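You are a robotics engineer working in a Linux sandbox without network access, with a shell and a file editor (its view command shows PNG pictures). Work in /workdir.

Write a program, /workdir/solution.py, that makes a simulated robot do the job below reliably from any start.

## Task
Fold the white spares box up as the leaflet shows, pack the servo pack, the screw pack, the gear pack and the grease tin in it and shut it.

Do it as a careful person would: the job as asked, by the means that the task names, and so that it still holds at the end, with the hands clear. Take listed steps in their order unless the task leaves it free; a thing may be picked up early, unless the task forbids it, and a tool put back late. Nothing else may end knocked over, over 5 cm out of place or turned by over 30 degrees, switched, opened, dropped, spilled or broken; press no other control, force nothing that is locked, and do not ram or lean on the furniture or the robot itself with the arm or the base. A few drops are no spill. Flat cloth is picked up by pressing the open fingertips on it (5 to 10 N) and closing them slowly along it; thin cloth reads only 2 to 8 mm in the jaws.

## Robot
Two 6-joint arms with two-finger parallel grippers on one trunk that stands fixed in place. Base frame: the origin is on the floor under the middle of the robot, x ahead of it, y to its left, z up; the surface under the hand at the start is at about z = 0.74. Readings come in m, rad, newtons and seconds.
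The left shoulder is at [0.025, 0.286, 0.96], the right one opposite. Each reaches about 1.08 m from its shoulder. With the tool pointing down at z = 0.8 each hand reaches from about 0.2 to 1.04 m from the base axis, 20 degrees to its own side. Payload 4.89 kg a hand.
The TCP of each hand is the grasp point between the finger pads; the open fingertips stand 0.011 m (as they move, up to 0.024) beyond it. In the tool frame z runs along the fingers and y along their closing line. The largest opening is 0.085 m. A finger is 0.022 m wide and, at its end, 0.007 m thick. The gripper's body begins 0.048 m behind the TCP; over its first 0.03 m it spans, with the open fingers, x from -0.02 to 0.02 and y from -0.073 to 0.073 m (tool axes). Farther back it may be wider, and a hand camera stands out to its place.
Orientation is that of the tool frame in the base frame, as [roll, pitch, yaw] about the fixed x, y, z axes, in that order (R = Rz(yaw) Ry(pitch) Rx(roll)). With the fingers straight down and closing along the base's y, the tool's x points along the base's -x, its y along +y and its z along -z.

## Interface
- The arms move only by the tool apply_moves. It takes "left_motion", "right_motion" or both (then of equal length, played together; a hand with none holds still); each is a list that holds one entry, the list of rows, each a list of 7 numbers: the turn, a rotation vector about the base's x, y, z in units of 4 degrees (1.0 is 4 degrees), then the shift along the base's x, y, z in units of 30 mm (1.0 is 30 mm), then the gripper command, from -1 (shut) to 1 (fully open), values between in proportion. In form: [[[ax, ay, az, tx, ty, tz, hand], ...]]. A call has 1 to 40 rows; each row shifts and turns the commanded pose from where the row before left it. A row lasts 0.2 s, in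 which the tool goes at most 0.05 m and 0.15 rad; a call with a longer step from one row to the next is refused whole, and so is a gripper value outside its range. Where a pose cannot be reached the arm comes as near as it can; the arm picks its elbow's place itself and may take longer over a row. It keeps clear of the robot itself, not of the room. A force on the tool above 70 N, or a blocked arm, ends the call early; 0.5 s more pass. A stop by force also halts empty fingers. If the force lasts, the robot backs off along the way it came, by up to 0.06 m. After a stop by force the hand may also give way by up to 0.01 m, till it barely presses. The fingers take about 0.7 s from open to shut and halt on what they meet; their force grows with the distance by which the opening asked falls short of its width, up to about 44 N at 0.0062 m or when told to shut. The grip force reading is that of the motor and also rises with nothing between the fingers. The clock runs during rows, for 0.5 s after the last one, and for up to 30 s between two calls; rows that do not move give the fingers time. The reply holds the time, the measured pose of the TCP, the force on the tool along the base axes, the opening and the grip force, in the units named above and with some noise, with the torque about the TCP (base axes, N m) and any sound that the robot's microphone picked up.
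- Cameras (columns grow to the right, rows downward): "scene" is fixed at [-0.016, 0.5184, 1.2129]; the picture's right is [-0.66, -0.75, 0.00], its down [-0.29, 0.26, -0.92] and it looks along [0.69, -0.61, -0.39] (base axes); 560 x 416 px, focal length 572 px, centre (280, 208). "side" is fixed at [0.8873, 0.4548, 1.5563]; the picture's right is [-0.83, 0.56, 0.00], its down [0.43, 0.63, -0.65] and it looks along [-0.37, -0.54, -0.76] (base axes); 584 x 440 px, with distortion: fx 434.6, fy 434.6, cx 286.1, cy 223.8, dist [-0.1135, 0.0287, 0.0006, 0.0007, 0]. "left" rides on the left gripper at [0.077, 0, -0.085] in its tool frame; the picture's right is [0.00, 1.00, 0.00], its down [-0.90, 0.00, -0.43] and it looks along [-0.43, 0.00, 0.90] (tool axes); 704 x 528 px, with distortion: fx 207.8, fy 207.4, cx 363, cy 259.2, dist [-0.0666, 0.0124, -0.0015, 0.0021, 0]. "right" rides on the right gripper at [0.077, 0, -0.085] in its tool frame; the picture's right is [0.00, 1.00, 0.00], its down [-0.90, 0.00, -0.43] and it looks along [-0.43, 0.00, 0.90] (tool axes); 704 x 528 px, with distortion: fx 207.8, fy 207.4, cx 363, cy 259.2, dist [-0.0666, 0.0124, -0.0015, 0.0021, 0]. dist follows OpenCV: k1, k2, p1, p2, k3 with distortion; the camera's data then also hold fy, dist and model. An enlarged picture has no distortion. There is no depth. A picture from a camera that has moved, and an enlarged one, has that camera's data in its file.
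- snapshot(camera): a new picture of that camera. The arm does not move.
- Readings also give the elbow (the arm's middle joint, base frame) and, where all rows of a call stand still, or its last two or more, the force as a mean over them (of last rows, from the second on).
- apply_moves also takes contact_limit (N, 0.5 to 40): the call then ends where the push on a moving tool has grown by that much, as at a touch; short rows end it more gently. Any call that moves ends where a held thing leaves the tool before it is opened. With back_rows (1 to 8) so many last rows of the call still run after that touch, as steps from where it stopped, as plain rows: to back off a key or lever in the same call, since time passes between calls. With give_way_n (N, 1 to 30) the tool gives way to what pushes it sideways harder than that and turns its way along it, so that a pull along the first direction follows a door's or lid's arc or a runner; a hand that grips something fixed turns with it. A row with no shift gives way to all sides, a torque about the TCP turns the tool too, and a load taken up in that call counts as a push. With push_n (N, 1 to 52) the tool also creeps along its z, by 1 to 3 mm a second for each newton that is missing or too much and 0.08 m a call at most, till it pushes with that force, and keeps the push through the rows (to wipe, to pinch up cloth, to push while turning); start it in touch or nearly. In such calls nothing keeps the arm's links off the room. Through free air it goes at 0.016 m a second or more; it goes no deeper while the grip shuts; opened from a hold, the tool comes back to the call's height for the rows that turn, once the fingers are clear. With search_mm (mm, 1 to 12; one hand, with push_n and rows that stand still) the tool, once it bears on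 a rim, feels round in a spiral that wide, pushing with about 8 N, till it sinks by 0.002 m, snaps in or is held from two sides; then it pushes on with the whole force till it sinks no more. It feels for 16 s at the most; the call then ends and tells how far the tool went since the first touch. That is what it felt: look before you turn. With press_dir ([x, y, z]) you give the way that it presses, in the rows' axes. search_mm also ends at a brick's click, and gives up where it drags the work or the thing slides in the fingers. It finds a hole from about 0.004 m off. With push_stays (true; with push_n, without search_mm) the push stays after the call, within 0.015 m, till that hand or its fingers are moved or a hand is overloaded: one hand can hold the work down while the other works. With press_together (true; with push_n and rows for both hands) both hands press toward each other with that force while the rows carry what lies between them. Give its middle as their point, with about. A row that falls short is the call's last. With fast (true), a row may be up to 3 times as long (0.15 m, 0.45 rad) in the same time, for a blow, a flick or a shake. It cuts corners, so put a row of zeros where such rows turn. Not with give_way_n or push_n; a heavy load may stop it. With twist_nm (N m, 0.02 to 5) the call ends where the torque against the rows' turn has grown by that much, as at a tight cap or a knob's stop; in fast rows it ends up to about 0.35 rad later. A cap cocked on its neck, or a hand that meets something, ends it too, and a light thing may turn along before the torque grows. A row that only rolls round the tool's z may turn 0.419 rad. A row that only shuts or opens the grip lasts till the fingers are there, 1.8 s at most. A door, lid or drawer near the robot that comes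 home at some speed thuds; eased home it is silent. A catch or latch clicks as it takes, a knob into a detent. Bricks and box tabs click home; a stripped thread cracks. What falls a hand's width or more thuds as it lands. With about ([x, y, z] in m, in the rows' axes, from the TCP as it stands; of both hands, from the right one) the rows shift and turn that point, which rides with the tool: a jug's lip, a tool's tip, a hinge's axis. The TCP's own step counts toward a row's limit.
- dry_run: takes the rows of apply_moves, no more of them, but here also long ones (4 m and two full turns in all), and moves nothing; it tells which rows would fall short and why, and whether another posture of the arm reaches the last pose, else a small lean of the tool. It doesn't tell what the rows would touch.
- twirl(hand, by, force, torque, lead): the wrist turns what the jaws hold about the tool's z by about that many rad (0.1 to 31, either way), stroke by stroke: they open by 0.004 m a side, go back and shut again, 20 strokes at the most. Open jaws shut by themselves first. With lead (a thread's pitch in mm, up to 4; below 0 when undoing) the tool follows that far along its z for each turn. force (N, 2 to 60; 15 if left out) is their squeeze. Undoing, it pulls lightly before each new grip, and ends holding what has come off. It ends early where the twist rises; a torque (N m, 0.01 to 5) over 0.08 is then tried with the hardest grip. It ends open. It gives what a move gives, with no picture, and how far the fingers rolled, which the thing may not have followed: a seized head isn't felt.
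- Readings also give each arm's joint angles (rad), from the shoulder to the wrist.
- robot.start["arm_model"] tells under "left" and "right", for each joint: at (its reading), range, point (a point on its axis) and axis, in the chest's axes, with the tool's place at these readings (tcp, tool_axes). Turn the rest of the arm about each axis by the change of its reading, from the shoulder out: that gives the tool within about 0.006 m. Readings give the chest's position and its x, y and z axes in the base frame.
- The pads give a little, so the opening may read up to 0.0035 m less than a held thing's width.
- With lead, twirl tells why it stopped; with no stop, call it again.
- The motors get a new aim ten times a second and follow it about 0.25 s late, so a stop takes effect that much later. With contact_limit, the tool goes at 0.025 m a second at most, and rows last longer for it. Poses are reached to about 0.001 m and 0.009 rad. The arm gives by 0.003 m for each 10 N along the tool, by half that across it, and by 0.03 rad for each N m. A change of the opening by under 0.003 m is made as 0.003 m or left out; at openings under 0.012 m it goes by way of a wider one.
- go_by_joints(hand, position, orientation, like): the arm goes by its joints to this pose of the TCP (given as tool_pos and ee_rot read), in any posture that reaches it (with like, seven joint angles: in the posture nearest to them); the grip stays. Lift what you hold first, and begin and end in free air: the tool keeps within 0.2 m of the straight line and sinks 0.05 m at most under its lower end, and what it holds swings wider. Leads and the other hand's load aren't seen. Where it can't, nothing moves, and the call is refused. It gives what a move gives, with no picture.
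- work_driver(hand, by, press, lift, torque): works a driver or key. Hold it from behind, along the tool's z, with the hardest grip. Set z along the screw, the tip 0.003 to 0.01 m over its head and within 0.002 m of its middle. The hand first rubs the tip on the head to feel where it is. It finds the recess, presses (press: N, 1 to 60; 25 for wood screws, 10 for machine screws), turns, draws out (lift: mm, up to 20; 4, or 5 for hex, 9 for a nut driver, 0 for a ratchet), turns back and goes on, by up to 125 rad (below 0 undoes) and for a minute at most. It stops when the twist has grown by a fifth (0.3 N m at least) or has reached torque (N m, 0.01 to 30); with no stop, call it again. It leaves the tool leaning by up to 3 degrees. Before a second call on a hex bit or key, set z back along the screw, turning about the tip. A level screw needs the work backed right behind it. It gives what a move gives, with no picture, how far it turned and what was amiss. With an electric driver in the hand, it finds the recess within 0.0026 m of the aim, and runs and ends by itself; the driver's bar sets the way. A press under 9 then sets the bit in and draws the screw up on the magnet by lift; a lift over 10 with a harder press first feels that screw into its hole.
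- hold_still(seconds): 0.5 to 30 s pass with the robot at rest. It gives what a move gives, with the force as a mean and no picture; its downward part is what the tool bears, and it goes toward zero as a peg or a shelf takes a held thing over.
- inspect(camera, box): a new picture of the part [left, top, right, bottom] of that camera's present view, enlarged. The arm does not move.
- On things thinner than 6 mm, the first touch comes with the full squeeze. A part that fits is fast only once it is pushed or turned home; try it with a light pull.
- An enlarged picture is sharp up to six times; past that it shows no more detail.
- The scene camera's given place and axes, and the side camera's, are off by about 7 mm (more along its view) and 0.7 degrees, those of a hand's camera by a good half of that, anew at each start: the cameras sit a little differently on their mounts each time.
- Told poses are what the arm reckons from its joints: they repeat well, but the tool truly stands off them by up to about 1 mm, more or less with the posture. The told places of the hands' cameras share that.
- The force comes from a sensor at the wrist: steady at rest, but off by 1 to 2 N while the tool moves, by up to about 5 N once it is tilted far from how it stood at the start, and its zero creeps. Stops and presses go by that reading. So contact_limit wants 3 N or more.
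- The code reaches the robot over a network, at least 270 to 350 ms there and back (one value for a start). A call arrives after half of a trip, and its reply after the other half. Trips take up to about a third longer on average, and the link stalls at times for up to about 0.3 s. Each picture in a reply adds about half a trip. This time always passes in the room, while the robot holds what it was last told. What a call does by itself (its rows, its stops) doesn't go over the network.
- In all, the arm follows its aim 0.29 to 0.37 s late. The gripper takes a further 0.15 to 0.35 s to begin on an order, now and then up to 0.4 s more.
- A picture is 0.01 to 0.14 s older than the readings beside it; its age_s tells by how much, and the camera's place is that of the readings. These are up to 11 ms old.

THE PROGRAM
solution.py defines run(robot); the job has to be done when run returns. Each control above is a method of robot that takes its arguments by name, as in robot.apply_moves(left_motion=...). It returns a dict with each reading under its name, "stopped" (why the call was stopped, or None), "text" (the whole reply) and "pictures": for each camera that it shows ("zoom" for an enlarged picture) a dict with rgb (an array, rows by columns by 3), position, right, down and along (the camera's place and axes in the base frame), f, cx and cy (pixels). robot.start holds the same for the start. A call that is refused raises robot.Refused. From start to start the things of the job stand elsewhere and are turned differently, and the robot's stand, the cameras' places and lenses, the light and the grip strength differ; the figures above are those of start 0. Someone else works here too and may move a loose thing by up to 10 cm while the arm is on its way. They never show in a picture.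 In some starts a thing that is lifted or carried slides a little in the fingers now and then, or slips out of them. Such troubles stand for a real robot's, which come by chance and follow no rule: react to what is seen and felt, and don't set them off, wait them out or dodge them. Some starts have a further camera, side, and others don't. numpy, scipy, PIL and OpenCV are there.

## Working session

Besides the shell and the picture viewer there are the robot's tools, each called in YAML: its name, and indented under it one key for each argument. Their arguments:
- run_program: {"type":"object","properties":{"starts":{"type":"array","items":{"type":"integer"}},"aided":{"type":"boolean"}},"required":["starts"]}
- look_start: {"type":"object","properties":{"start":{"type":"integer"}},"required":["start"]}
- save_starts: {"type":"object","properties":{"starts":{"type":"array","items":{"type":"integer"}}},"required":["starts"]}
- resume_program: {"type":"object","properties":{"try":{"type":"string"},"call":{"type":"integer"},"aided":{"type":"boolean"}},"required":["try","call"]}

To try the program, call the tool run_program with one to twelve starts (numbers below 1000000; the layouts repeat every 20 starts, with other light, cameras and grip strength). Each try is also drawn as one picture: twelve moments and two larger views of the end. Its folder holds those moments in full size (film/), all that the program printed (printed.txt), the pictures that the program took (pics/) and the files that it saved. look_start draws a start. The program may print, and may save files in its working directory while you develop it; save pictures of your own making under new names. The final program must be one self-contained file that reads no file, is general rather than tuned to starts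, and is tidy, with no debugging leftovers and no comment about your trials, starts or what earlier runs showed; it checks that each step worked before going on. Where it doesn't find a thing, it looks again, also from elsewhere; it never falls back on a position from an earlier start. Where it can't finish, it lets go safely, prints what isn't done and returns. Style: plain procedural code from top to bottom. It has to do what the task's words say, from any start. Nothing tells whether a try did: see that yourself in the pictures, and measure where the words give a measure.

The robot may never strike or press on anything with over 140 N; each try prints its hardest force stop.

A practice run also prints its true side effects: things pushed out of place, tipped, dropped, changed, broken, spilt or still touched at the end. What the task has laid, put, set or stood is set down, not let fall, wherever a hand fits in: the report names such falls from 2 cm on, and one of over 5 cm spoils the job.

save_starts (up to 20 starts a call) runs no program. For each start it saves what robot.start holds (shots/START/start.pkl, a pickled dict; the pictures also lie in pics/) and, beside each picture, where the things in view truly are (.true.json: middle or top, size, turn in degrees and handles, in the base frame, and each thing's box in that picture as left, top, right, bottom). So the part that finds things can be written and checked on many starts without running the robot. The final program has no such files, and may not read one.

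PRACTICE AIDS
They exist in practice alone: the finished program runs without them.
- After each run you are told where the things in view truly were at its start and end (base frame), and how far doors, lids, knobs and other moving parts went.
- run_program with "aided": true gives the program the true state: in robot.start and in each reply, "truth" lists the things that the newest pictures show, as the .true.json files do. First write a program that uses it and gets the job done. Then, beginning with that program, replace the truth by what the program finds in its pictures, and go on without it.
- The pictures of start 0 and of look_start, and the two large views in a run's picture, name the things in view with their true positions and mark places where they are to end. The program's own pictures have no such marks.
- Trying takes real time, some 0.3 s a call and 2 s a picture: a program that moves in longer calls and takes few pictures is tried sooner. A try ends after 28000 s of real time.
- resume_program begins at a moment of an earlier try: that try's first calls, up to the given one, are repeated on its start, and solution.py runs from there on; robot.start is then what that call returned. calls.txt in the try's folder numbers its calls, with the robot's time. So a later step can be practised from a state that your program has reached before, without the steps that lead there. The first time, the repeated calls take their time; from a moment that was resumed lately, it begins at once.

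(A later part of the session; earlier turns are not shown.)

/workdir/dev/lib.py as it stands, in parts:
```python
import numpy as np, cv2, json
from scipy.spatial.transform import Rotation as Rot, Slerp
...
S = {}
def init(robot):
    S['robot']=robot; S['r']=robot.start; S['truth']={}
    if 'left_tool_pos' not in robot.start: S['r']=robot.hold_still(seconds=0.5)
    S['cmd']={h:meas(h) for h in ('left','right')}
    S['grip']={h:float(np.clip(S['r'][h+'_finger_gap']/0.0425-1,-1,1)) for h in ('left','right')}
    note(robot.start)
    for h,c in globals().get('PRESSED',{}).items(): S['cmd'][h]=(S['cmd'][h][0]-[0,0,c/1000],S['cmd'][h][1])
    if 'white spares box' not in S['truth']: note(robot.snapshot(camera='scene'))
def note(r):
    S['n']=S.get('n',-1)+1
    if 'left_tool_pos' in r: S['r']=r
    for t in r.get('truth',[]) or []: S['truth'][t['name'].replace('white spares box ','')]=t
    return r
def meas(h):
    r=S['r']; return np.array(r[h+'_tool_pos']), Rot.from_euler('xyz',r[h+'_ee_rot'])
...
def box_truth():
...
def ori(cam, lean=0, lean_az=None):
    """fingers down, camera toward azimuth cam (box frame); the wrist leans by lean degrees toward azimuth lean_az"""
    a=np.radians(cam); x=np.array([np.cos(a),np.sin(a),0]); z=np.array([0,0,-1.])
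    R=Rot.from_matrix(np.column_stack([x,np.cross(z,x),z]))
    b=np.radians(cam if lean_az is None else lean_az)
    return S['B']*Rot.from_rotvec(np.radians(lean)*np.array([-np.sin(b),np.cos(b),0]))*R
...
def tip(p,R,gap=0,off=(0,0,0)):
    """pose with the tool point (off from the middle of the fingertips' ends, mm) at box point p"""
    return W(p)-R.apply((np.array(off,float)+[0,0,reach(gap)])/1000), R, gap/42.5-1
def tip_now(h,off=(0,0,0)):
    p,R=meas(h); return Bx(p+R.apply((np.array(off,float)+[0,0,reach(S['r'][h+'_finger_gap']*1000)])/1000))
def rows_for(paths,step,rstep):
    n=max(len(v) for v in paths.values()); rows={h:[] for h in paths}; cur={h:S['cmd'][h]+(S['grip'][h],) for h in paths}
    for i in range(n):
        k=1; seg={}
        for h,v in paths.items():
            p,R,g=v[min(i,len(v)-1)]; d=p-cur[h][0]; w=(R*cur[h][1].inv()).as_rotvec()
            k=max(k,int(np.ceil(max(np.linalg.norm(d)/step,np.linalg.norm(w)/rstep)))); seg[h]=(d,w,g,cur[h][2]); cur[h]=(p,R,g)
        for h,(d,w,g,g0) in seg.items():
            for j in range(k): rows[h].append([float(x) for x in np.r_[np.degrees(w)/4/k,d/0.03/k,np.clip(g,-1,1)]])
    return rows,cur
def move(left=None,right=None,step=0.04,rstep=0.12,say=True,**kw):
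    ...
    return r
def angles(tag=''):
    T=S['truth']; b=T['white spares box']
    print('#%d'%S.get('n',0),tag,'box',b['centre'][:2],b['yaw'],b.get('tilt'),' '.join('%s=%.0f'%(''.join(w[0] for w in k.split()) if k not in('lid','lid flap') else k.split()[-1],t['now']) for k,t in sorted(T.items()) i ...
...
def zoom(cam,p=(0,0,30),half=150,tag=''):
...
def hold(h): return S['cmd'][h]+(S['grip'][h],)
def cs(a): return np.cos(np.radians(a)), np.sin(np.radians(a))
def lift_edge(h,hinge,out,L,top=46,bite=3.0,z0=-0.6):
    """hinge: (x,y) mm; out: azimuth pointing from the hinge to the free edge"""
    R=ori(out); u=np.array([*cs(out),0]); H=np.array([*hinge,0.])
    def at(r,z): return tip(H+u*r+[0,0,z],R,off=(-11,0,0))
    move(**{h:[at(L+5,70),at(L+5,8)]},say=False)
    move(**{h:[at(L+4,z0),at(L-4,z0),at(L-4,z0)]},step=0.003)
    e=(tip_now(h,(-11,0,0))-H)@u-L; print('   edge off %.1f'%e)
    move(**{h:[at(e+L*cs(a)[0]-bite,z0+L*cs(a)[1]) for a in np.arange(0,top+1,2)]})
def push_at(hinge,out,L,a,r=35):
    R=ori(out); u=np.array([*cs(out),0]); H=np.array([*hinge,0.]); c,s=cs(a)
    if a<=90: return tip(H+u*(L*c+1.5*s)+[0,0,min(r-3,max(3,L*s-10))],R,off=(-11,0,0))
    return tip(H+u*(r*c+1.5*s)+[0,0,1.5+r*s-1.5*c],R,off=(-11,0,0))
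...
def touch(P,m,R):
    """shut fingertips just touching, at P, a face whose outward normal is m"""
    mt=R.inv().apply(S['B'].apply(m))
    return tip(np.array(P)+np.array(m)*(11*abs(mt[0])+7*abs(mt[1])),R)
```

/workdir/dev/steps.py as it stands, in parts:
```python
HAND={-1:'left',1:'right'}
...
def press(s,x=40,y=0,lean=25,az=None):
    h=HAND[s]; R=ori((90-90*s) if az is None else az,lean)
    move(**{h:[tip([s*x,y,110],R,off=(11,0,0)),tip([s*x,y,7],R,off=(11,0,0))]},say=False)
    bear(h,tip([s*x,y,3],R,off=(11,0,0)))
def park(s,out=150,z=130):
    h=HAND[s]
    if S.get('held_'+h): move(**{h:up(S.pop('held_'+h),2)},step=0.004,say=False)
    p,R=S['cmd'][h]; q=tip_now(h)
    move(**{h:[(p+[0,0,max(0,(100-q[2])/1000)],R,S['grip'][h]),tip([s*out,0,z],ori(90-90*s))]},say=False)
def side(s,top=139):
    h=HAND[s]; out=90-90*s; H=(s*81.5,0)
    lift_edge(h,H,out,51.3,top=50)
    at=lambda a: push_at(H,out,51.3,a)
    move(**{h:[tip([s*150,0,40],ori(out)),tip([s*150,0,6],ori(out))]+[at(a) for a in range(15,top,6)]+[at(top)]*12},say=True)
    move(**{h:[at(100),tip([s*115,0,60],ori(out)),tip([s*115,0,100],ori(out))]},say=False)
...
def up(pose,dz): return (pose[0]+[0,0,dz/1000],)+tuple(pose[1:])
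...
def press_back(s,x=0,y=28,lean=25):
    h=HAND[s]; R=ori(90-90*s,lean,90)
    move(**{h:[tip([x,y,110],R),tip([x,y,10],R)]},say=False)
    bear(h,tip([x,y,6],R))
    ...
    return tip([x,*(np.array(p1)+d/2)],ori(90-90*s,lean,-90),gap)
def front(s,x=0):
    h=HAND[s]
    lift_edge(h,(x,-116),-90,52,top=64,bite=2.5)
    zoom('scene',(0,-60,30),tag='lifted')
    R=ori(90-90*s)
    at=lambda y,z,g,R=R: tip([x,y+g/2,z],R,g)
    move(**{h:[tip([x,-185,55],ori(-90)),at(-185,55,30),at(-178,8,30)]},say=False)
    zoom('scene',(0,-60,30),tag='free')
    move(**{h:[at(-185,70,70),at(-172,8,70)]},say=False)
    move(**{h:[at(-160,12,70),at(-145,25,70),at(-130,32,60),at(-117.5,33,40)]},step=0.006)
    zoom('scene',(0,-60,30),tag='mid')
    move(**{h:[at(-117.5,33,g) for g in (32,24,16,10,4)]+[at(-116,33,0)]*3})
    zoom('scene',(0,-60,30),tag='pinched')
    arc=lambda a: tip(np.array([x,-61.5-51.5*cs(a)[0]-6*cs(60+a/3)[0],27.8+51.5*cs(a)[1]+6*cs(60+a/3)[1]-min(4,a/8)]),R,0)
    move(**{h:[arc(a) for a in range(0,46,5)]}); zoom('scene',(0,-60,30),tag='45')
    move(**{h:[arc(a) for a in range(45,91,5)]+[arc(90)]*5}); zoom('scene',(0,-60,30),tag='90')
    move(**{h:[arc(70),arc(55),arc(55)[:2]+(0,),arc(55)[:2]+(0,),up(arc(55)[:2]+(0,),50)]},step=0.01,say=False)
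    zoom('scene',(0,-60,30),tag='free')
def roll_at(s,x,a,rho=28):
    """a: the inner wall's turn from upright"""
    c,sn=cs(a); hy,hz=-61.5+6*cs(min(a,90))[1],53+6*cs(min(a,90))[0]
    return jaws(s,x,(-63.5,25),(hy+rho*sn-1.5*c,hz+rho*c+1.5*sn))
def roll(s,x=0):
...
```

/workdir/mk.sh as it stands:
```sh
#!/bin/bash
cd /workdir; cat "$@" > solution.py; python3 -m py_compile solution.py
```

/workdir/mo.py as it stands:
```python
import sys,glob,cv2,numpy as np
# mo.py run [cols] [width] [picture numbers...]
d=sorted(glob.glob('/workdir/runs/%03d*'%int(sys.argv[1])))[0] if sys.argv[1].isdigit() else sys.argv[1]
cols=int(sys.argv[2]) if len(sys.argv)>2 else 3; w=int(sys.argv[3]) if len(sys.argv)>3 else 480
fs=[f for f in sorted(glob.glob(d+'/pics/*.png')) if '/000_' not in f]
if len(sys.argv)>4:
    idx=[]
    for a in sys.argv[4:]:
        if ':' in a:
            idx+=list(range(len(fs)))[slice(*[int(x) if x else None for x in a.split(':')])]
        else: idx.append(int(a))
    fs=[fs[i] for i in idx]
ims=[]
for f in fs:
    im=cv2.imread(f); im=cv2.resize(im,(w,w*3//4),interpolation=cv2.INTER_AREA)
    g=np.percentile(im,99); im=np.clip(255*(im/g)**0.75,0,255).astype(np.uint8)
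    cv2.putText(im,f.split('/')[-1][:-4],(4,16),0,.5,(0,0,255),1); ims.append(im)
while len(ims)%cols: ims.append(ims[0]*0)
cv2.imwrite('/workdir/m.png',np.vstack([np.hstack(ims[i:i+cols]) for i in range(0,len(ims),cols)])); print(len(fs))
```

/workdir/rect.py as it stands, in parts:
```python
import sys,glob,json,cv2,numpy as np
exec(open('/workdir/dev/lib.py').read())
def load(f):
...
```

View /workdir/m.png

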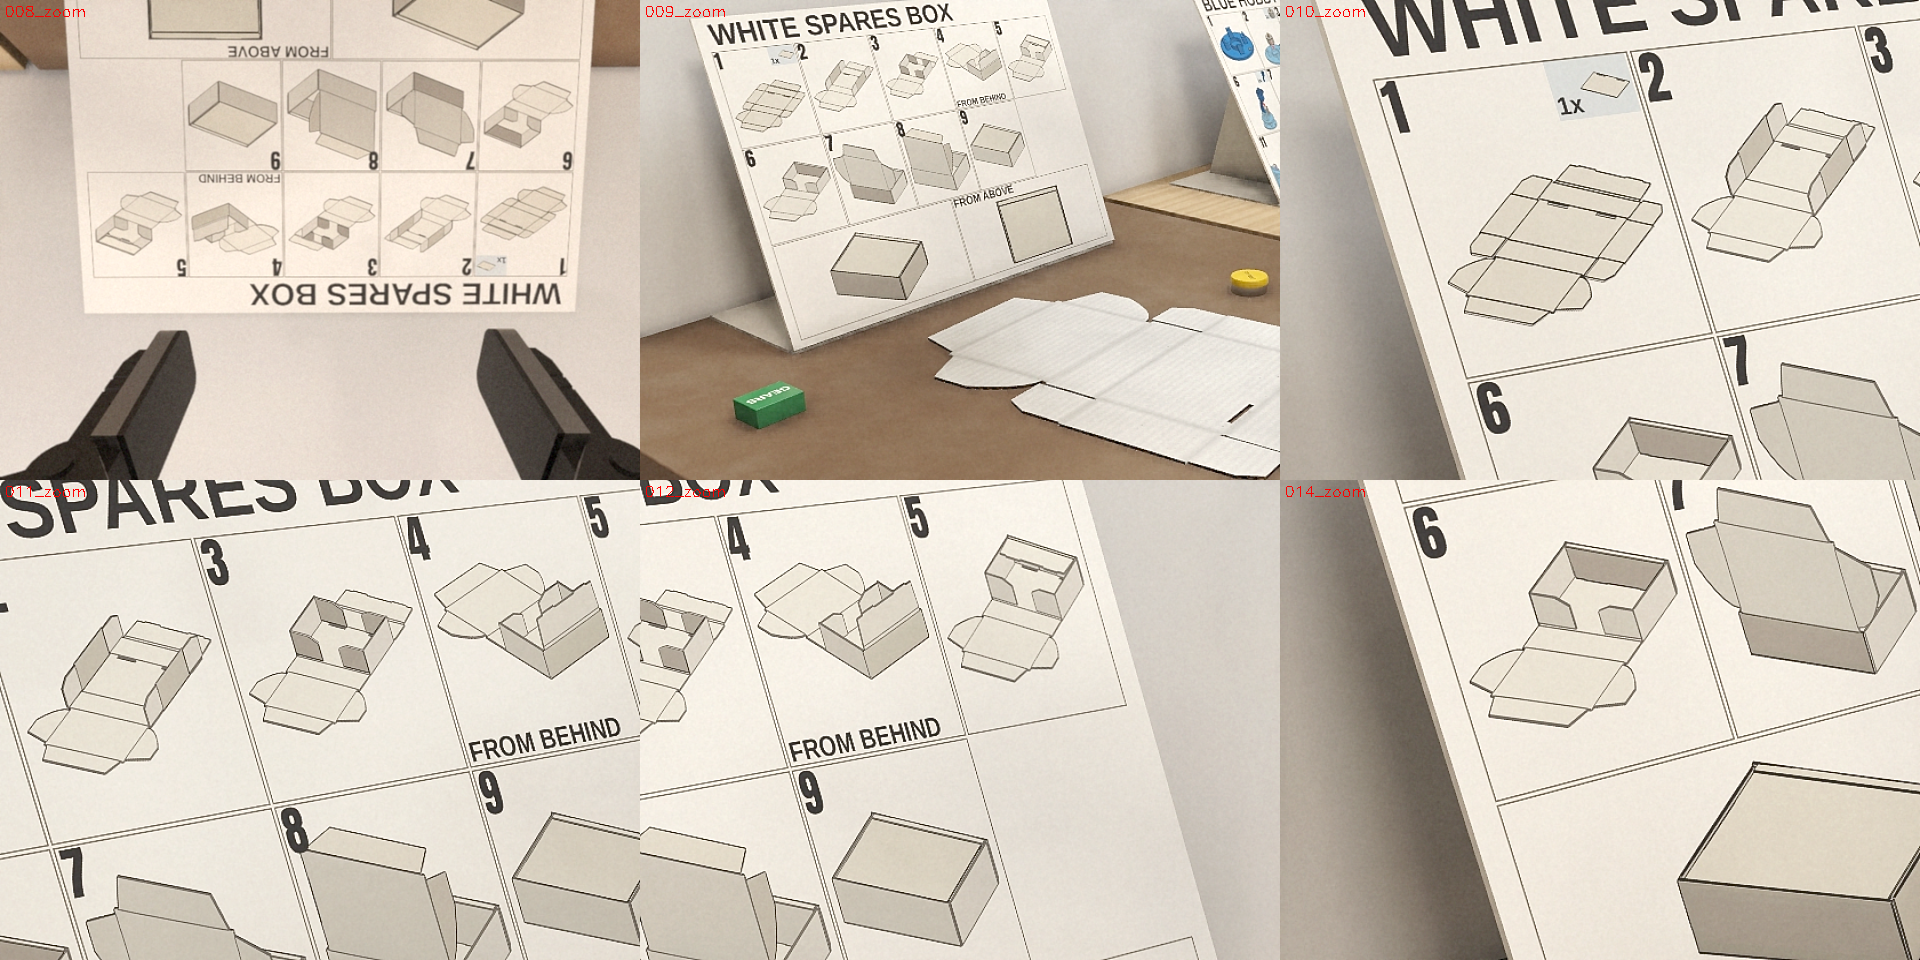

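```bash
cd /workdir; cat >> dev/steps.py <<'EOF'

def grip_side(s,y=15,z=28):
    h=HAND[s]; R=ori(-90)
    move(**{h:[tip([s*81.5,y,110],R,56),tip([s*81.5,y,110],R,56),tip([s*81.5,y,z],R,56)]},say=False)
    move(**{h:[tip([s*81.5,y,z],R,g) for g in (44,32,20,10,0,0,0)]})
EOF
python3 - <<'EOF'
import re
s=open('/workdir/dev/steps.py').read()
a=s.index('def front(s'); b=s.index('def roll_at')
s=s[:a]+'''def front(s,x=0):
    h=HAND[s]
    lift_edge(h,(x,-116),-90,52,top=64,bite=3.5,z0=-1.2)
    R=ori(90-90*s)
    at=lambda y,z,g,R=R: tip([x,y+g/2,z],R,g)
    move(**{h:[tip([x,-185,55],ori(-90)),at(-185,70,70),at(-172,8,70)]},say=False)
    move(**{h:[at(-160,12,70),at(-145,25,70),at(-130,32,60),at(-117.5,33,40)]},step=0.006)
    move(**{h:[at(-117.5,33,g) for g in (32,24,16,10,4)]+[at(-116,33,0)]*3})
    zoom('scene',(0,-60,30),tag='pinched')
    arc=lambda a: tip(np.array([x,-61.5-51.5*cs(a)[0]-6*cs(60+a/3)[0],27.8+51.5*cs(a)[1]+6*cs(60+a/3)[1]-min(4,a/8)]),R,0)
    move(**{h:[arc(a) for a in range(0,91,5)]+[arc(90)]*5}); zoom('scene',(0,-60,30),tag='90')
    move(**{h:[arc(70),arc(55),arc(55)[:2]+(0,),arc(55)[:2]+(0,),up(arc(55)[:2]+(0,),50)]},step=0.01,say=False)
    zoom('scene',(0,-60,30),tag='free')
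'''+s[b:]
open('/workdir/dev/steps.py','w').write(s)
EOF
cat > dev/e1.py <<'EOF'
def run(robot):
    init(robot); box_truth()
    press_back(-1); front(1); park(-1); grip_side(-1); zoom('scene',(0,-60,30),tag='gripped')
    roll(1,25)
EOF
./mk.sh dev/lib.py dev/steps.py dev/e1.py
```

```text
(no output)
```

resume_program:
  try: "runs/014_start4"
  call: 36
  aided: true

```text
start 4: the program ran to its end; ended at 204 s after 33 calls; force stops 0; side effects: wb box inner is still touched; wb box right front ear is still touched; wb box left side is still touched; picture: runs/017_start4/film.png
truly, at the start (base frame, m): white spares box middle [0.596, 0.05, 0.741], turned -87.0 degrees; servo pack middle [0.601, 0.328, 0.75], turned -13.0 degrees; white spares box inside top [0.598, 0.05, 0.743], turned -87.0 degrees; screw pack middle [0.611, -0.168, 0.748], turned -135.0 degrees; gear pack middle [0.594, 0.233, 0.748], turned -25.0 degrees; grease tin middle [0.792, -0.189, 0.748], turned -159.0 degrees; white spares box left front ear middle [0.504, 0.153, 0.741], turned to -0.0 degrees (shut 90.0, open 0.0); white spares box right front ear middle [0.514, -0.06, 0.741], turned to -0.0 degrees (shut 90.0, open 0.0); white spares box left side middle [0.592, 0.157, 0.741], turned to -0.0 degrees (shut 90.0, open 0.0); white spares box right side middle [0.601, -0.057, 0.741], turned to -0.0 degrees (shut 90.0, open 0.0); white spares box left back ear middle [0.678, 0.161, 0.741], turned to 0.0 degrees (shut 90.0, open 0.0); white spares box right back ear middle [0.688, -0.053, 0.741], turned to 0.0 degrees (shut 90.0, open 0.0); white spares box front wall middle [0.509, 0.046, 0.741], turned to -0.0 degrees (shut 90.0, open 0.0); white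 spares box wall top middle [0.48, 0.045, 0.741], turned to -0.0 degrees (shut 90.0, open 0.0); white spares box inner wall middle [0.452, 0.044, 0.741], turned to -0.0 degrees (shut 90.0, open 0.0); white spares box back wall middle [0.684, 0.054, 0.741], turned to -0.0 degrees (shut 90.0, open 0.0)
truly, at the end (base frame, m): white spares box middle [0.604, 0.051, 0.741], turned -88.0 degrees; servo pack middle [0.601, 0.328, 0.75], turned -13.0 degrees; white spares box inside top [0.606, 0.051, 0.743], turned -88.0 degrees; screw pack middle [0.611, -0.168, 0.748], turned -135.0 degrees; gear pack middle [0.594, 0.233, 0.748], turned -25.0 degrees; grease tin middle [0.792, -0.189, 0.748], turned -159.0 degrees; white spares box right front ear middle [0.55, -0.013, 0.775], turned to 95.0 degrees (shut 90.0, open 0.0); white spares box left side middle [0.601, 0.132, 0.767], turned to 90.8 degrees (shut 90.0, open 0.0); white spares box inner wall middle [0.519, 0.048, 0.758], turned to 5.9 degrees (shut 90.0, open 0.0); white spares box left back ear middle [0.669, 0.107, 0.767], turned to 71.6 degrees (shut 90.0, open 0.0); white spares box front wall middle [0.517, 0.048, 0.741], turned to -0.0 degrees (shut 90.0, open 0.0); white spares box wall top middle [0.494, 0.047, 0.744], turned to 143.7 degrees (shut 90.0, open 0.0); white spares box left front ear middle [0.543, 0.101, 0.767], turned to 87.9 degrees (shut 90.0, open 0.0); white spares box right side middle [0.607, -0.039, 0.766], turned to 70.6 degrees (shut 90.0, open 0.0); white spares box back wall middle [0.691, 0.053, 0.741], turned to 0.0 degrees (shut 90.0, open 0.0); white spares box right back ear middle [0.674, -0.012, 0.774], turned to 70.4 degrees (shut 90.0, open 0.0)
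truly, parts that move: white spares box left front ear turns from 90 (shut) to 0 (open) degrees: -0 at the start, -0 to 116.4 on the way, 87.9 at the end; white spares box right front ear turns from 90 (shut) to 0 (open) degrees: -0 at the start, -0 to 104.8 on the way, 95 at the end; white spares box left side turns from 90 (shut) to 0 (open) degrees: -0 at the start, -0 to 90.8 on the way, 90.8 at the end; white spares box right side turns from 90 (shut) to 0 (open) degrees: -0 at the start, -0 to 72.4 on the way, 70.6 at the end; white spares box left back ear turns from 90 (shut) to 0 (open) degrees: 0 at the start, 0 to 72.1 on the way, 71.6 at the end; white spares box right back ear turns from 90 (shut) to 0 (open) degrees: 0 at the start, 0 to 71.1 on the way, 70.4 at the end; white spares box front wall turns from 90 (shut) to 0 (open) degrees: -0 at the start, -0.1 to 34.2 on the way, -0 at the end; white spares box wall top turns from 90 (shut) to 0 (open) degrees: -0 at the start, -0 to 150.8 on the way, 143.7 at the end
   bear [-1.2 -1.3 18.3] radial -0.3 slid [-0.2  0.4 -2.7]
   then [ 0.2  0.4 18.5]
  t=135.1 r tip [  -1.  -179.    -0.3] err [-0.9 -3.8  0.9] rot 0.6 F [-0.4 -9.1  1.3] gap 0.0 
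   edge off 0.0
  t=142.7 r tip [  -0.7 -148.7   49.2] err [-0.6 -2.3  3.6] rot 0.4 F [ 1.3 -8.1  8.2] gap 0.0 
  t=150.3 r tip [ -0.7 -99.1  34. ] err [-0.7 -1.5  0.9] rot 0.2 F [ 0.5 -2.3 -0.2] gap 40.8 
  t=158.1 r tip [  -0.7 -116.2   33.5] err [-0.6 -0.3  0.7] rot 0.2 F [ 0.1 -0.7  0.4] gap 6.0 
#10 pinched box [0.6, 0.05] -87.0 0 bw=0 fw=7 iw=10 lbe=72 lfe=69 ls=73 rbe=71 rfe=70 rs=71 wt=66
  t=162.4 r tip [  -0.7 -103.5   64.6] err [ -0.7 -41.8 -16.6] rot 0.5 F [ 0.5 -1.7 -0.4] gap 2.7 stopped in row 10 (right hand): the held thing left the tool; the commanded
  (held thing left)
#12 90 box [0.601, 0.05] -87.0 0 bw=0 fw=33 iw=4 lbe=72 lfe=68 ls=73 rbe=71 rfe=70 rs=71 wt=53
#14 free box [0.609, 0.05] -87.0 0 bw=0 fw=21 iw=1 lbe=72 lfe=69 ls=69 rbe=71 rfe=70 rs=69 wt=35
  t=179.6 l tip [-80.9  18.1  37.9] err [ 0.7  3.  10.1] rot 0.3 F [ 0.3 -0.4  2.8] gap 3.2 
#19 gripped box [0.604, 0.047] -87.0 0 bw=0 fw=11 iw=1 lbe=72 lfe=67 llw=0 ls=88 rbe=71 rfe=70 wt=35
  t=186.1 r tip [ 25.6 -91.1  45.2] err [ 0.6 -0.9  0.1] rot 0.4 F [ 0.4 -5.9 -3. ] gap 58.8 
#22 a box [0.607, 0.047] -86.0 0 bw=0 fw=16 iw=2 lbe=72 lfe=68 ls=86 rbe=71 rfe=70 rs=69 wt=47
  t=190.5 r tip [ 29.3 -52.   45.6] err [ 4.2 -7.6  0.8] rot 2.1 F [ 12.8 -25.2   4. ] gap 64.3 
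#24 b box [0.629, 0.051] -78.0 3 bw=-3 fw=19 iw=-5 lbe=72 lfe=71 ls=86 rbe=71 rfe=82 rs=72 wt=120
  t=194.1 r tip [ 25.3 -46.5  35.8] err [ 0.3 -0.5  1. ] rot 0.1 F [-0.9 -2.1 -0.1] gap 39.2 
#26 110 box [0.621, 0.048] -78.0 0 bw=-0 fw=10 iw=8 lbe=72 lfe=114 ls=90 rbe=70 rfe=103 rs=72 wt=150
  t=197.7 r tip [ 25.2 -50.2  29.2] err [ 0.3 -0.2  0.5] rot 0.3 F [-0.2 -2.3  0.5] gap 27.6 
#28 140 box [0.61, 0.048] -85.0 0 bw=-0 fw=11 iw=7 lbe=72 lfe=116 ls=89 rbe=70 rfe=105 rs=72 wt=151
  t=200.6 r tip [ 25.5 -55.2  26.5] err [ 0.5 -0.1  0.8] rot 0.2 F [-0.1  0.7  1.9] gap 17.6 
#30 165 box [0.605, 0.05] -88.0 0 bw=0 fw=4 iw=6 lbe=72 lfe=92 ls=90 rbe=70 rfe=100 rs=70 wt=145
  t=202.9 r tip [ 26.  -57.3  26.8] err [0.9 1.3 1.8] rot 0.4 F [0.6 4.3 3.7] gap 11.2 
#32 180 box [0.604, 0.051] -88.0 0 bw=0 fw=-0 iw=6 lbe=72 lfe=88 ls=91 rbe=70 rfe=95 rs=70 wt=144
```

```bash
cd /workdir; python3 - <<'EOF'
s=open('/workdir/dev/lib.py').read()
a=s.index('def rows_for'); b=s.index('def angles')
s=s[:a]+'''def between(paths,step,rstep):
    """the hands' poses row by row"""
    out={h:[] for h in paths}; cur={h:hold(h) for h in paths}
    for i in range(max(len(v) for v in paths.values())):
        new={h:v[min(i,len(v)-1)] for h,v in paths.items()}
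        d={h:(new[h][0]-cur[h][0],(new[h][1]*cur[h][1].inv()).as_rotvec()) for h in paths}
        k=max(1,*(int(np.ceil(max(np.linalg.norm(a)/step,np.linalg.norm(w)/rstep))) for a,w in d.values()))
        for h,(a,w) in d.items():
            out[h]+=[(cur[h][0]+a*j/k,Rot.from_rotvec(w*j/k)*cur[h][1],new[h][2]) for j in range(1,k+1)]
        cur=new
    return out
def play(poses,**kw):
    rows={}
    for h,v in poses.items():
        rows[h+'_motion']=[[[float(x) for x in np.r_[np.degrees((R*R0.inv()).as_rotvec())/4,(p-p0)/0.03,np.clip(g,-1,1)]] for (p0,R0,_),(p,R,g) in zip([hold(h)]+v,v)]]
    r=note(S['robot'].apply_moves(**rows,**kw))
    for h,v in poses.items(): S['cmd'][h]=v[-1][:2]; S['grip'][h]=v[-1][2]
    if r['stopped']:
        for h in ('left','right'): S['cmd'][h]=meas(h)
    elif 'push_n' in kw or 'give_way_n' in kw:
        for h in poses: S['cmd'][h]=meas(h)
    extra=[l for l in r['text'].split('\\n') if not l.startswith(('left_','right_','chest','time_s','left joints','right joints','truth','stopped in','stops so far'))]
    if extra: print('  >>',' | '.join(extra)[:300])
    return r
def move(left=None,right=None,step=0.04,rstep=0.12,say=True,**kw):
    paths={h:(v if isinstance(v,list) else [v]) for h,v in (('left',left),('right',right)) if v is not None}
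    todo=between(paths,step,rstep); rest={h:[hold(h)] for h in ('left','right') if h not in paths}
    while True:
        r=play({h:v[:40] for h,v in todo.items()},**kw); done=40
        if r['stopped']:
            if 'held thing' not in r['stopped']:
                if 'contact_limit' in kw: break
                raise RuntimeError(r['stopped'])
            done=int(re.search(r'row (\\d+)',r['stopped']).group(1))-1; print('  (held thing left, row %d)'%(done+1))
            for h in todo: S['grip'][h]=todo[h][done][2]
            todo=between({**rest,**{h:v[done:] for h,v in todo.items()}},step,rstep); continue
        todo={h:v[done:] for h,v in todo.items()}
        if not next(iter(todo.values())): break
    for h in paths if say else ():
        p,R=meas(h); e=S['B'].inv().apply(p-S['cmd'][h][0])*1000
        print(f"  t={r['time_s']} {h[0]} tip",tip_now(h).round(1),'err',e.round(1),'rot %.1f'%np.degrees((R*S['cmd'][h][1].inv()).magnitude()),'F',S['B'].inv().apply(r[h+'_force']).round(1),'gap %.1f'%(1000*r[h+'_finger_gap']),(r['stopped'] or '')[:75])
    return r
'''+s[b:]
s=s.replace('import numpy as np, cv2, json','import numpy as np, cv2, json, re')
open('/workdir/dev/lib.py','w').write(s)
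EOF
./mk.sh dev/lib.py dev/steps.py dev/e1.py
```

```text
(no output)
```

resume_program:
  try: "runs/014_start4"
  call: 36
  aided: true

```text
start 4: the program ran to its end; ended at 212 s after 35 calls; force stops 0; side effects: wb box left side is still touched; wb box inner is still touched; picture: runs/018_start4/film.png
truly, at the start (base frame, m): white spares box middle [0.596, 0.05, 0.741], turned -87.0 degrees; servo pack middle [0.601, 0.328, 0.75], turned -13.0 degrees; white spares box inside top [0.598, 0.05, 0.743], turned -87.0 degrees; screw pack middle [0.611, -0.168, 0.748], turned -135.0 degrees; gear pack middle [0.594, 0.233, 0.748], turned -25.0 degrees; grease tin middle [0.792, -0.189, 0.748], turned -159.0 degrees; white spares box left front ear middle [0.504, 0.153, 0.741], turned to -0.0 degrees (shut 90.0, open 0.0); white spares box right front ear middle [0.514, -0.06, 0.741], turned to -0.0 degrees (shut 90.0, open 0.0); white spares box left side middle [0.592, 0.157, 0.741], turned to -0.0 degrees (shut 90.0, open 0.0); white spares box right side middle [0.601, -0.057, 0.741], turned to -0.0 degrees (shut 90.0, open 0.0); white spares box left back ear middle [0.678, 0.161, 0.741], turned to 0.0 degrees (shut 90.0, open 0.0); white spares box right back ear middle [0.688, -0.053, 0.741], turned to 0.0 degrees (shut 90.0, open 0.0); white spares box front wall middle [0.509, 0.046, 0.741], turned to -0.0 degrees (shut 90.0, open 0.0); white spares box wall top middle [0.48, 0.045, 0.741], turned to -0.0 degrees (shut 90.0, open 0.0); white spares box inner wall middle [0.452, 0.044, 0.741], turned to -0.0 degrees (shut 90.0, open 0.0); white spares box back wall middle [0.684, 0.054, 0.741], turned to -0.0 degrees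 (shut 90.0, open 0.0)
truly, at the end (base frame, m): white spares box middle [0.601, 0.049, 0.742], turned -86.0 degrees; servo pack middle [0.601, 0.328, 0.75], turned -13.0 degrees; white spares box inside top [0.602, 0.049, 0.743], turned -86.0 degrees; screw pack middle [0.611, -0.168, 0.748], turned -135.0 degrees; gear pack middle [0.594, 0.233, 0.748], turned -25.0 degrees; grease tin middle [0.792, -0.189, 0.748], turned -159.0 degrees; white spares box wall top middle [0.53, 0.045, 0.792], turned to 80.5 degrees (shut 90.0, open 0.0); white spares box inner wall middle [0.557, 0.046, 0.8], turned to 8.8 degrees (shut 90.0, open 0.0); white spares box left side middle [0.595, 0.131, 0.767], turned to 89.7 degrees (shut 90.0, open 0.0); white spares box front wall middle [0.533, 0.045, 0.766], turned to 75.9 degrees (shut 90.0, open 0.0); white spares box right front ear middle [0.552, -0.012, 0.772], turned to 102.0 degrees (shut 90.0, open 0.0); white spares box left back ear middle [0.664, 0.108, 0.767], turned to 71.9 degrees (shut 90.0, open 0.0); white spares box left front ear middle [0.538, 0.098, 0.767], turned to 88.7 degrees (shut 90.0, open 0.0); white spares box right side middle [0.606, -0.037, 0.767], turned to 80.1 degrees (shut 90.0, open 0.0); white spares box back wall middle [0.688, 0.055, 0.742], turned to -0.1 degrees (shut 90.0, open 0.0); white spares box right back ear middle [0.672, -0.006, 0.771], turned to 70.9 degrees (shut 90.0, open 0.0)
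truly, parts that move: white spares box left front ear turns from 90 (shut) to 0 (open) degrees: -0 at the start, -0 to 90.1 on the way, 88.7 at the end; white spares box right front ear turns from 90 (shut) to 0 (open) degrees: -0 at the start, -0 to 115.6 on the way, 102 at the end; white spares box left side turns from 90 (shut) to 0 (open) degrees: -0 at the start, -0 to 89.7 on the way, 89.7 at the end; white spares box right side turns from 90 (shut) to 0 (open) degrees: -0 at the start, -0 to 80.1 on the way, 80.1 at the end; white spares box left back ear turns from 90 (shut) to 0 (open) degrees: 0 at the start, 0 to 72.1 on the way, 71.9 at the end; white spares box right back ear turns from 90 (shut) to 0 (open) degrees: 0 at the start, 0 to 71.1 on the way, 70.9 at the end; white spares box front wall turns from 90 (shut) to 0 (open) degrees: -0 at the start, -0.1 to 90.5 on the way, 75.9 at the end; white spares box wall top turns from 90 (shut) to 0 (open) degrees: -0 at the start, -0 to 80.5 on the way, 80.5 at the end
   bear [-1.2 -1.3 18.3] radial -0.3 slid [-0.2  0.4 -2.7]
   then [ 0.2  0.4 18.5]
  t=135.1 r tip [  -1.  -179.    -0.3] err [-0.9 -3.8  0.9] rot 0.6 F [-0.4 -9.1  1.3] gap 0.0 
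   edge off 0.0
  t=142.7 r tip [  -0.7 -148.7   49.2] err [-0.6 -2.3  3.6] rot 0.4 F [ 1.3 -8.1  8.2] gap 0.0 
  t=150.3 r tip [ -0.7 -98.8  33.5] err [-0.7 -1.3  0.4] rot 0.2 F [ 0.1 -2.7 -0.3] gap 40.8 
  t=158.1 r tip [  -0.8 -116.    33.6] err [-0.8 -0.2  0.8] rot 0.3 F [ 1.   0.4 -0.1] gap 5.6 
#10 pinched box [0.6, 0.051] -87.0 0 bw=0 fw=8 iw=10 lbe=72 lfe=69 ls=73 rbe=71 rfe=70 rs=71 wt=66
  (held thing left, row 11)
  t=166.5 r tip [ -0.5 -61.5  85.8] err [-0.5  0.2  4.7] rot 0.4 F [-1.1 -5.  11. ] gap 3.6 
#13 90 box [0.6, 0.051] -87.0 0 bw=0 fw=86 iw=-8 lbe=72 lfe=88 ls=67 rbe=71 rfe=88 rs=67 wt=14
#15 free box [0.6, 0.051] -87.0 0 bw=0 fw=44 iw=-0 lbe=72 lfe=69 ls=67 rbe=71 rfe=70 rs=67 wt=35
  t=188.2 l tip [-81.5  15.3  28. ] err [-0.1  0.2  0.1] rot 0.3 F [-0.6 -0.8  2.7] gap 2.7 
#20 gripped box [0.598, 0.05] -88.0 0 bw=0 fw=35 iw=-0 lbe=72 lfe=85 llw=0 ls=89 rbe=71 rfe=70 wt=35
  t=194.7 r tip [ 25.  -89.2  44.3] err [-0.   0.6 -0.7] rot 0.5 F [-0.9 -3.8 -3.3] gap 57.6 
#23 a box [0.599, 0.05] -87.0 0 bw=0 fw=79 iw=1 lbe=72 lfe=89 ls=89 rbe=71 rfe=86 rs=66 wt=38
  t=198.9 r tip [ 24.8 -42.8  45.8] err [-0.2  0.9  0.8] rot 0.2 F [-2.2 -4.  -1.3] gap 63.3 
#25 b box [0.601, 0.05] -86.0 0 bw=0 fw=90 iw=4 lbe=72 lfe=90 ls=89 rbe=71 rfe=109 rs=70 wt=54
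  t=201.7 r tip [ 24.5 -45.3  41.7] err [-0.5  1.5  5.1] rot 0.5 F [-2.1 -1.9  9. ] gap 52.0 
#27 110 box [0.601, 0.05] -86.0 0 bw=0 fw=88 iw=6 lbe=72 lfe=90 ls=90 rbe=71 rfe=116 rs=79 wt=73
  t=204.6 r tip [ 24.7 -49.   34.4] err [-0.3  1.7  2.6] rot 0.2 F [-3.3 -3.   4.9] gap 52.4 
#29 140 box [0.601, 0.05] -86.0 0 bw=0 fw=80 iw=7 lbe=72 lfe=89 ls=90 rbe=71 rfe=105 rs=78 wt=77
  (held thing left, row 5)
  t=208.8 r tip [ 24.7 -54.8  30.2] err [-0.2  0.6  0.8] rot 0.4 F [0.2 0.1 4.7] gap 52.8 
#32 165 box [0.601, 0.049] -86.0 0 bw=-0 fw=77 iw=8 lbe=72 lfe=89 ls=90 rbe=71 rfe=102 rs=79 wt=79
  t=211.1 r tip [ 24.4 -57.5  30.3] err [-0.6  1.1  1.4] rot 0.5 F [-2.4  0.9  5.3] gap 53.2 
#34 180 box [0.601, 0.049] -86.0 0 bw=-0 fw=76 iw=9 lbe=72 lfe=89 ls=90 rbe=71 rfe=102 rs=80 wt=80
```

```bash
cd /workdir; python3 mo.py 18 3 560 -9:
```

```text
9
```

View /workdir/m.png

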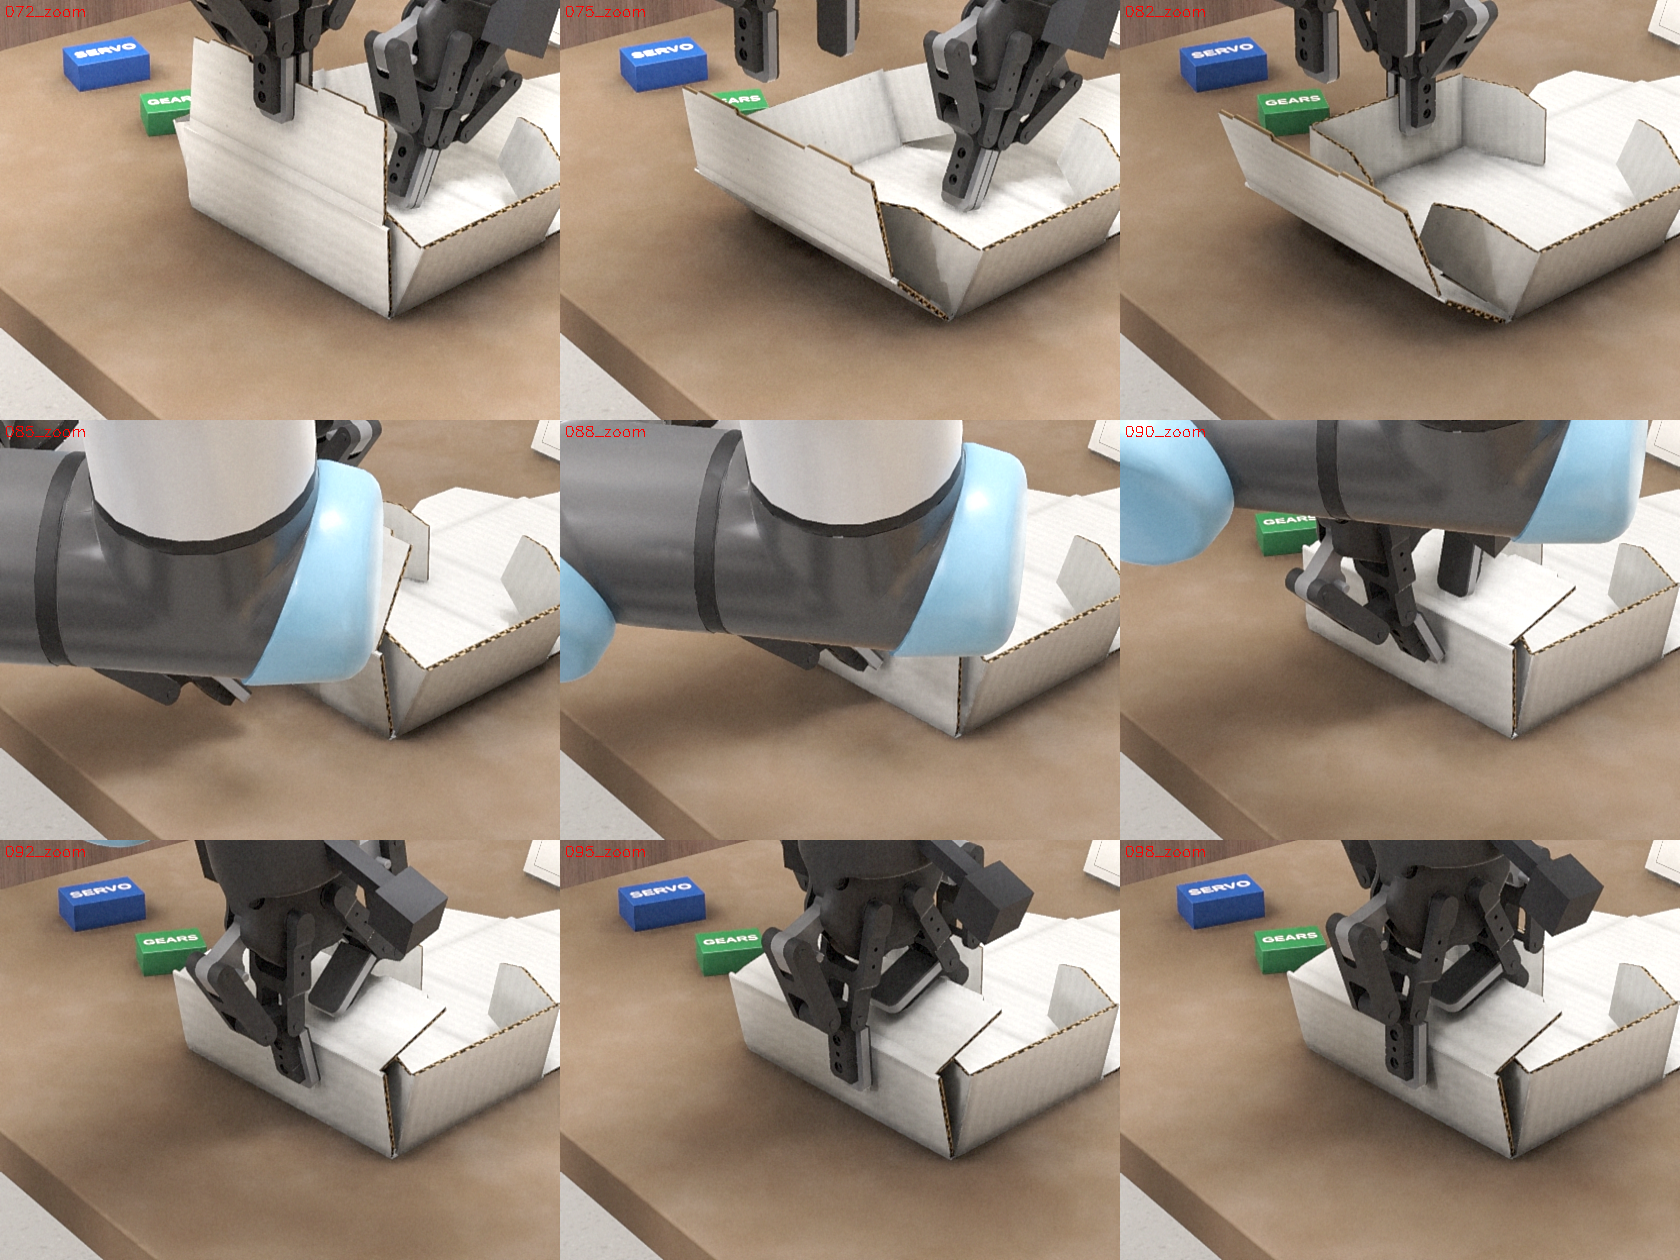

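```bash
cd /workdir; python3 - <<'EOF'
s=open('/workdir/dev/lib.py').read()
a=s.index('def lift_edge'); b=s.index('def push_at')
s=s[:a]+'''def force(h): return S['B'].inv().apply(S['r'][h+'_force'])
def lift_edge(h,hinge,out,L,top=46,bite=4.0,z0=-1.5,da=4):
    """hinge: (x,y) mm; out: azimuth pointing from the hinge to the free edge"""
    R=ori(out); u=np.array([*cs(out),0]); H=np.array([*hinge,0.])
    def at(r,z): return tip(H+u*r+[0,0,z],R,off=(-11,0,0))
    move(**{h:[at(L+6,70),at(L+6,8)]},say=False); f0=force(h)
    move(**{h:[at(L+5,z0),at(L-4,z0),at(L-4,z0)]},step=0.003,say=False)
    e=(tip_now(h,(-11,0,0))-H)@u-L; f=force(h)-f0
    move(**{h:[at(e+L*cs(a)[0]-bite,z0+(L+1)*cs(a)[1]) for a in np.arange(0,top+1,da)]},say=False)
    print('   edge off %.1f'%e,'felt',f.round(1),'end',(force(h)-f0).round(1))
'''+s[b:]
open('/workdir/dev/lib.py','w').write(s)
EOF
cat > dev/e1.py <<'EOF'
def side_at(s,a,r=38,lean=20,off=1.5):
    c,sn=cs(a); m=np.array([s*sn,0,-c]); P=np.array([s*(81.5+r*c),0,1.5+r*sn])+off*m
    R=ori(90-90*s,lean)
    return tip(P,R,off=(-11,0,0)) if a<90+90-lean else touch(P,m,R)
def both(f): return dict(left=[f(-1,a) for a in A],right=[f(1,a) for a in A])
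def run(robot):
    init(robot); box_truth()
    park(-1); press(1); side(-1,110); park(1); press(-1); side(1,110); zoom('scene',tag='sides')
    park(-1)
    def go(A,say=True,off=1.5): move(left=[side_at(-1,a,off=off) for a in A],right=[side_at(1,a,off=off) for a in A],say=say)
    go([50],False,20)
    for top,wait in ((140,1),(140,25),(150,1),(158,1),(165,1),(165,25)):
        go(list(range(60,top,8))+[top]*3); robot.hold_still(seconds=wait); zoom('scene',tag='held %d'%top)
        go(list(range(top,60,-10))+[60],False); zoom('scene',tag='free')
EOF
./mk.sh dev/lib.py dev/steps.py dev/e1.py
```

```text
(no output)
```

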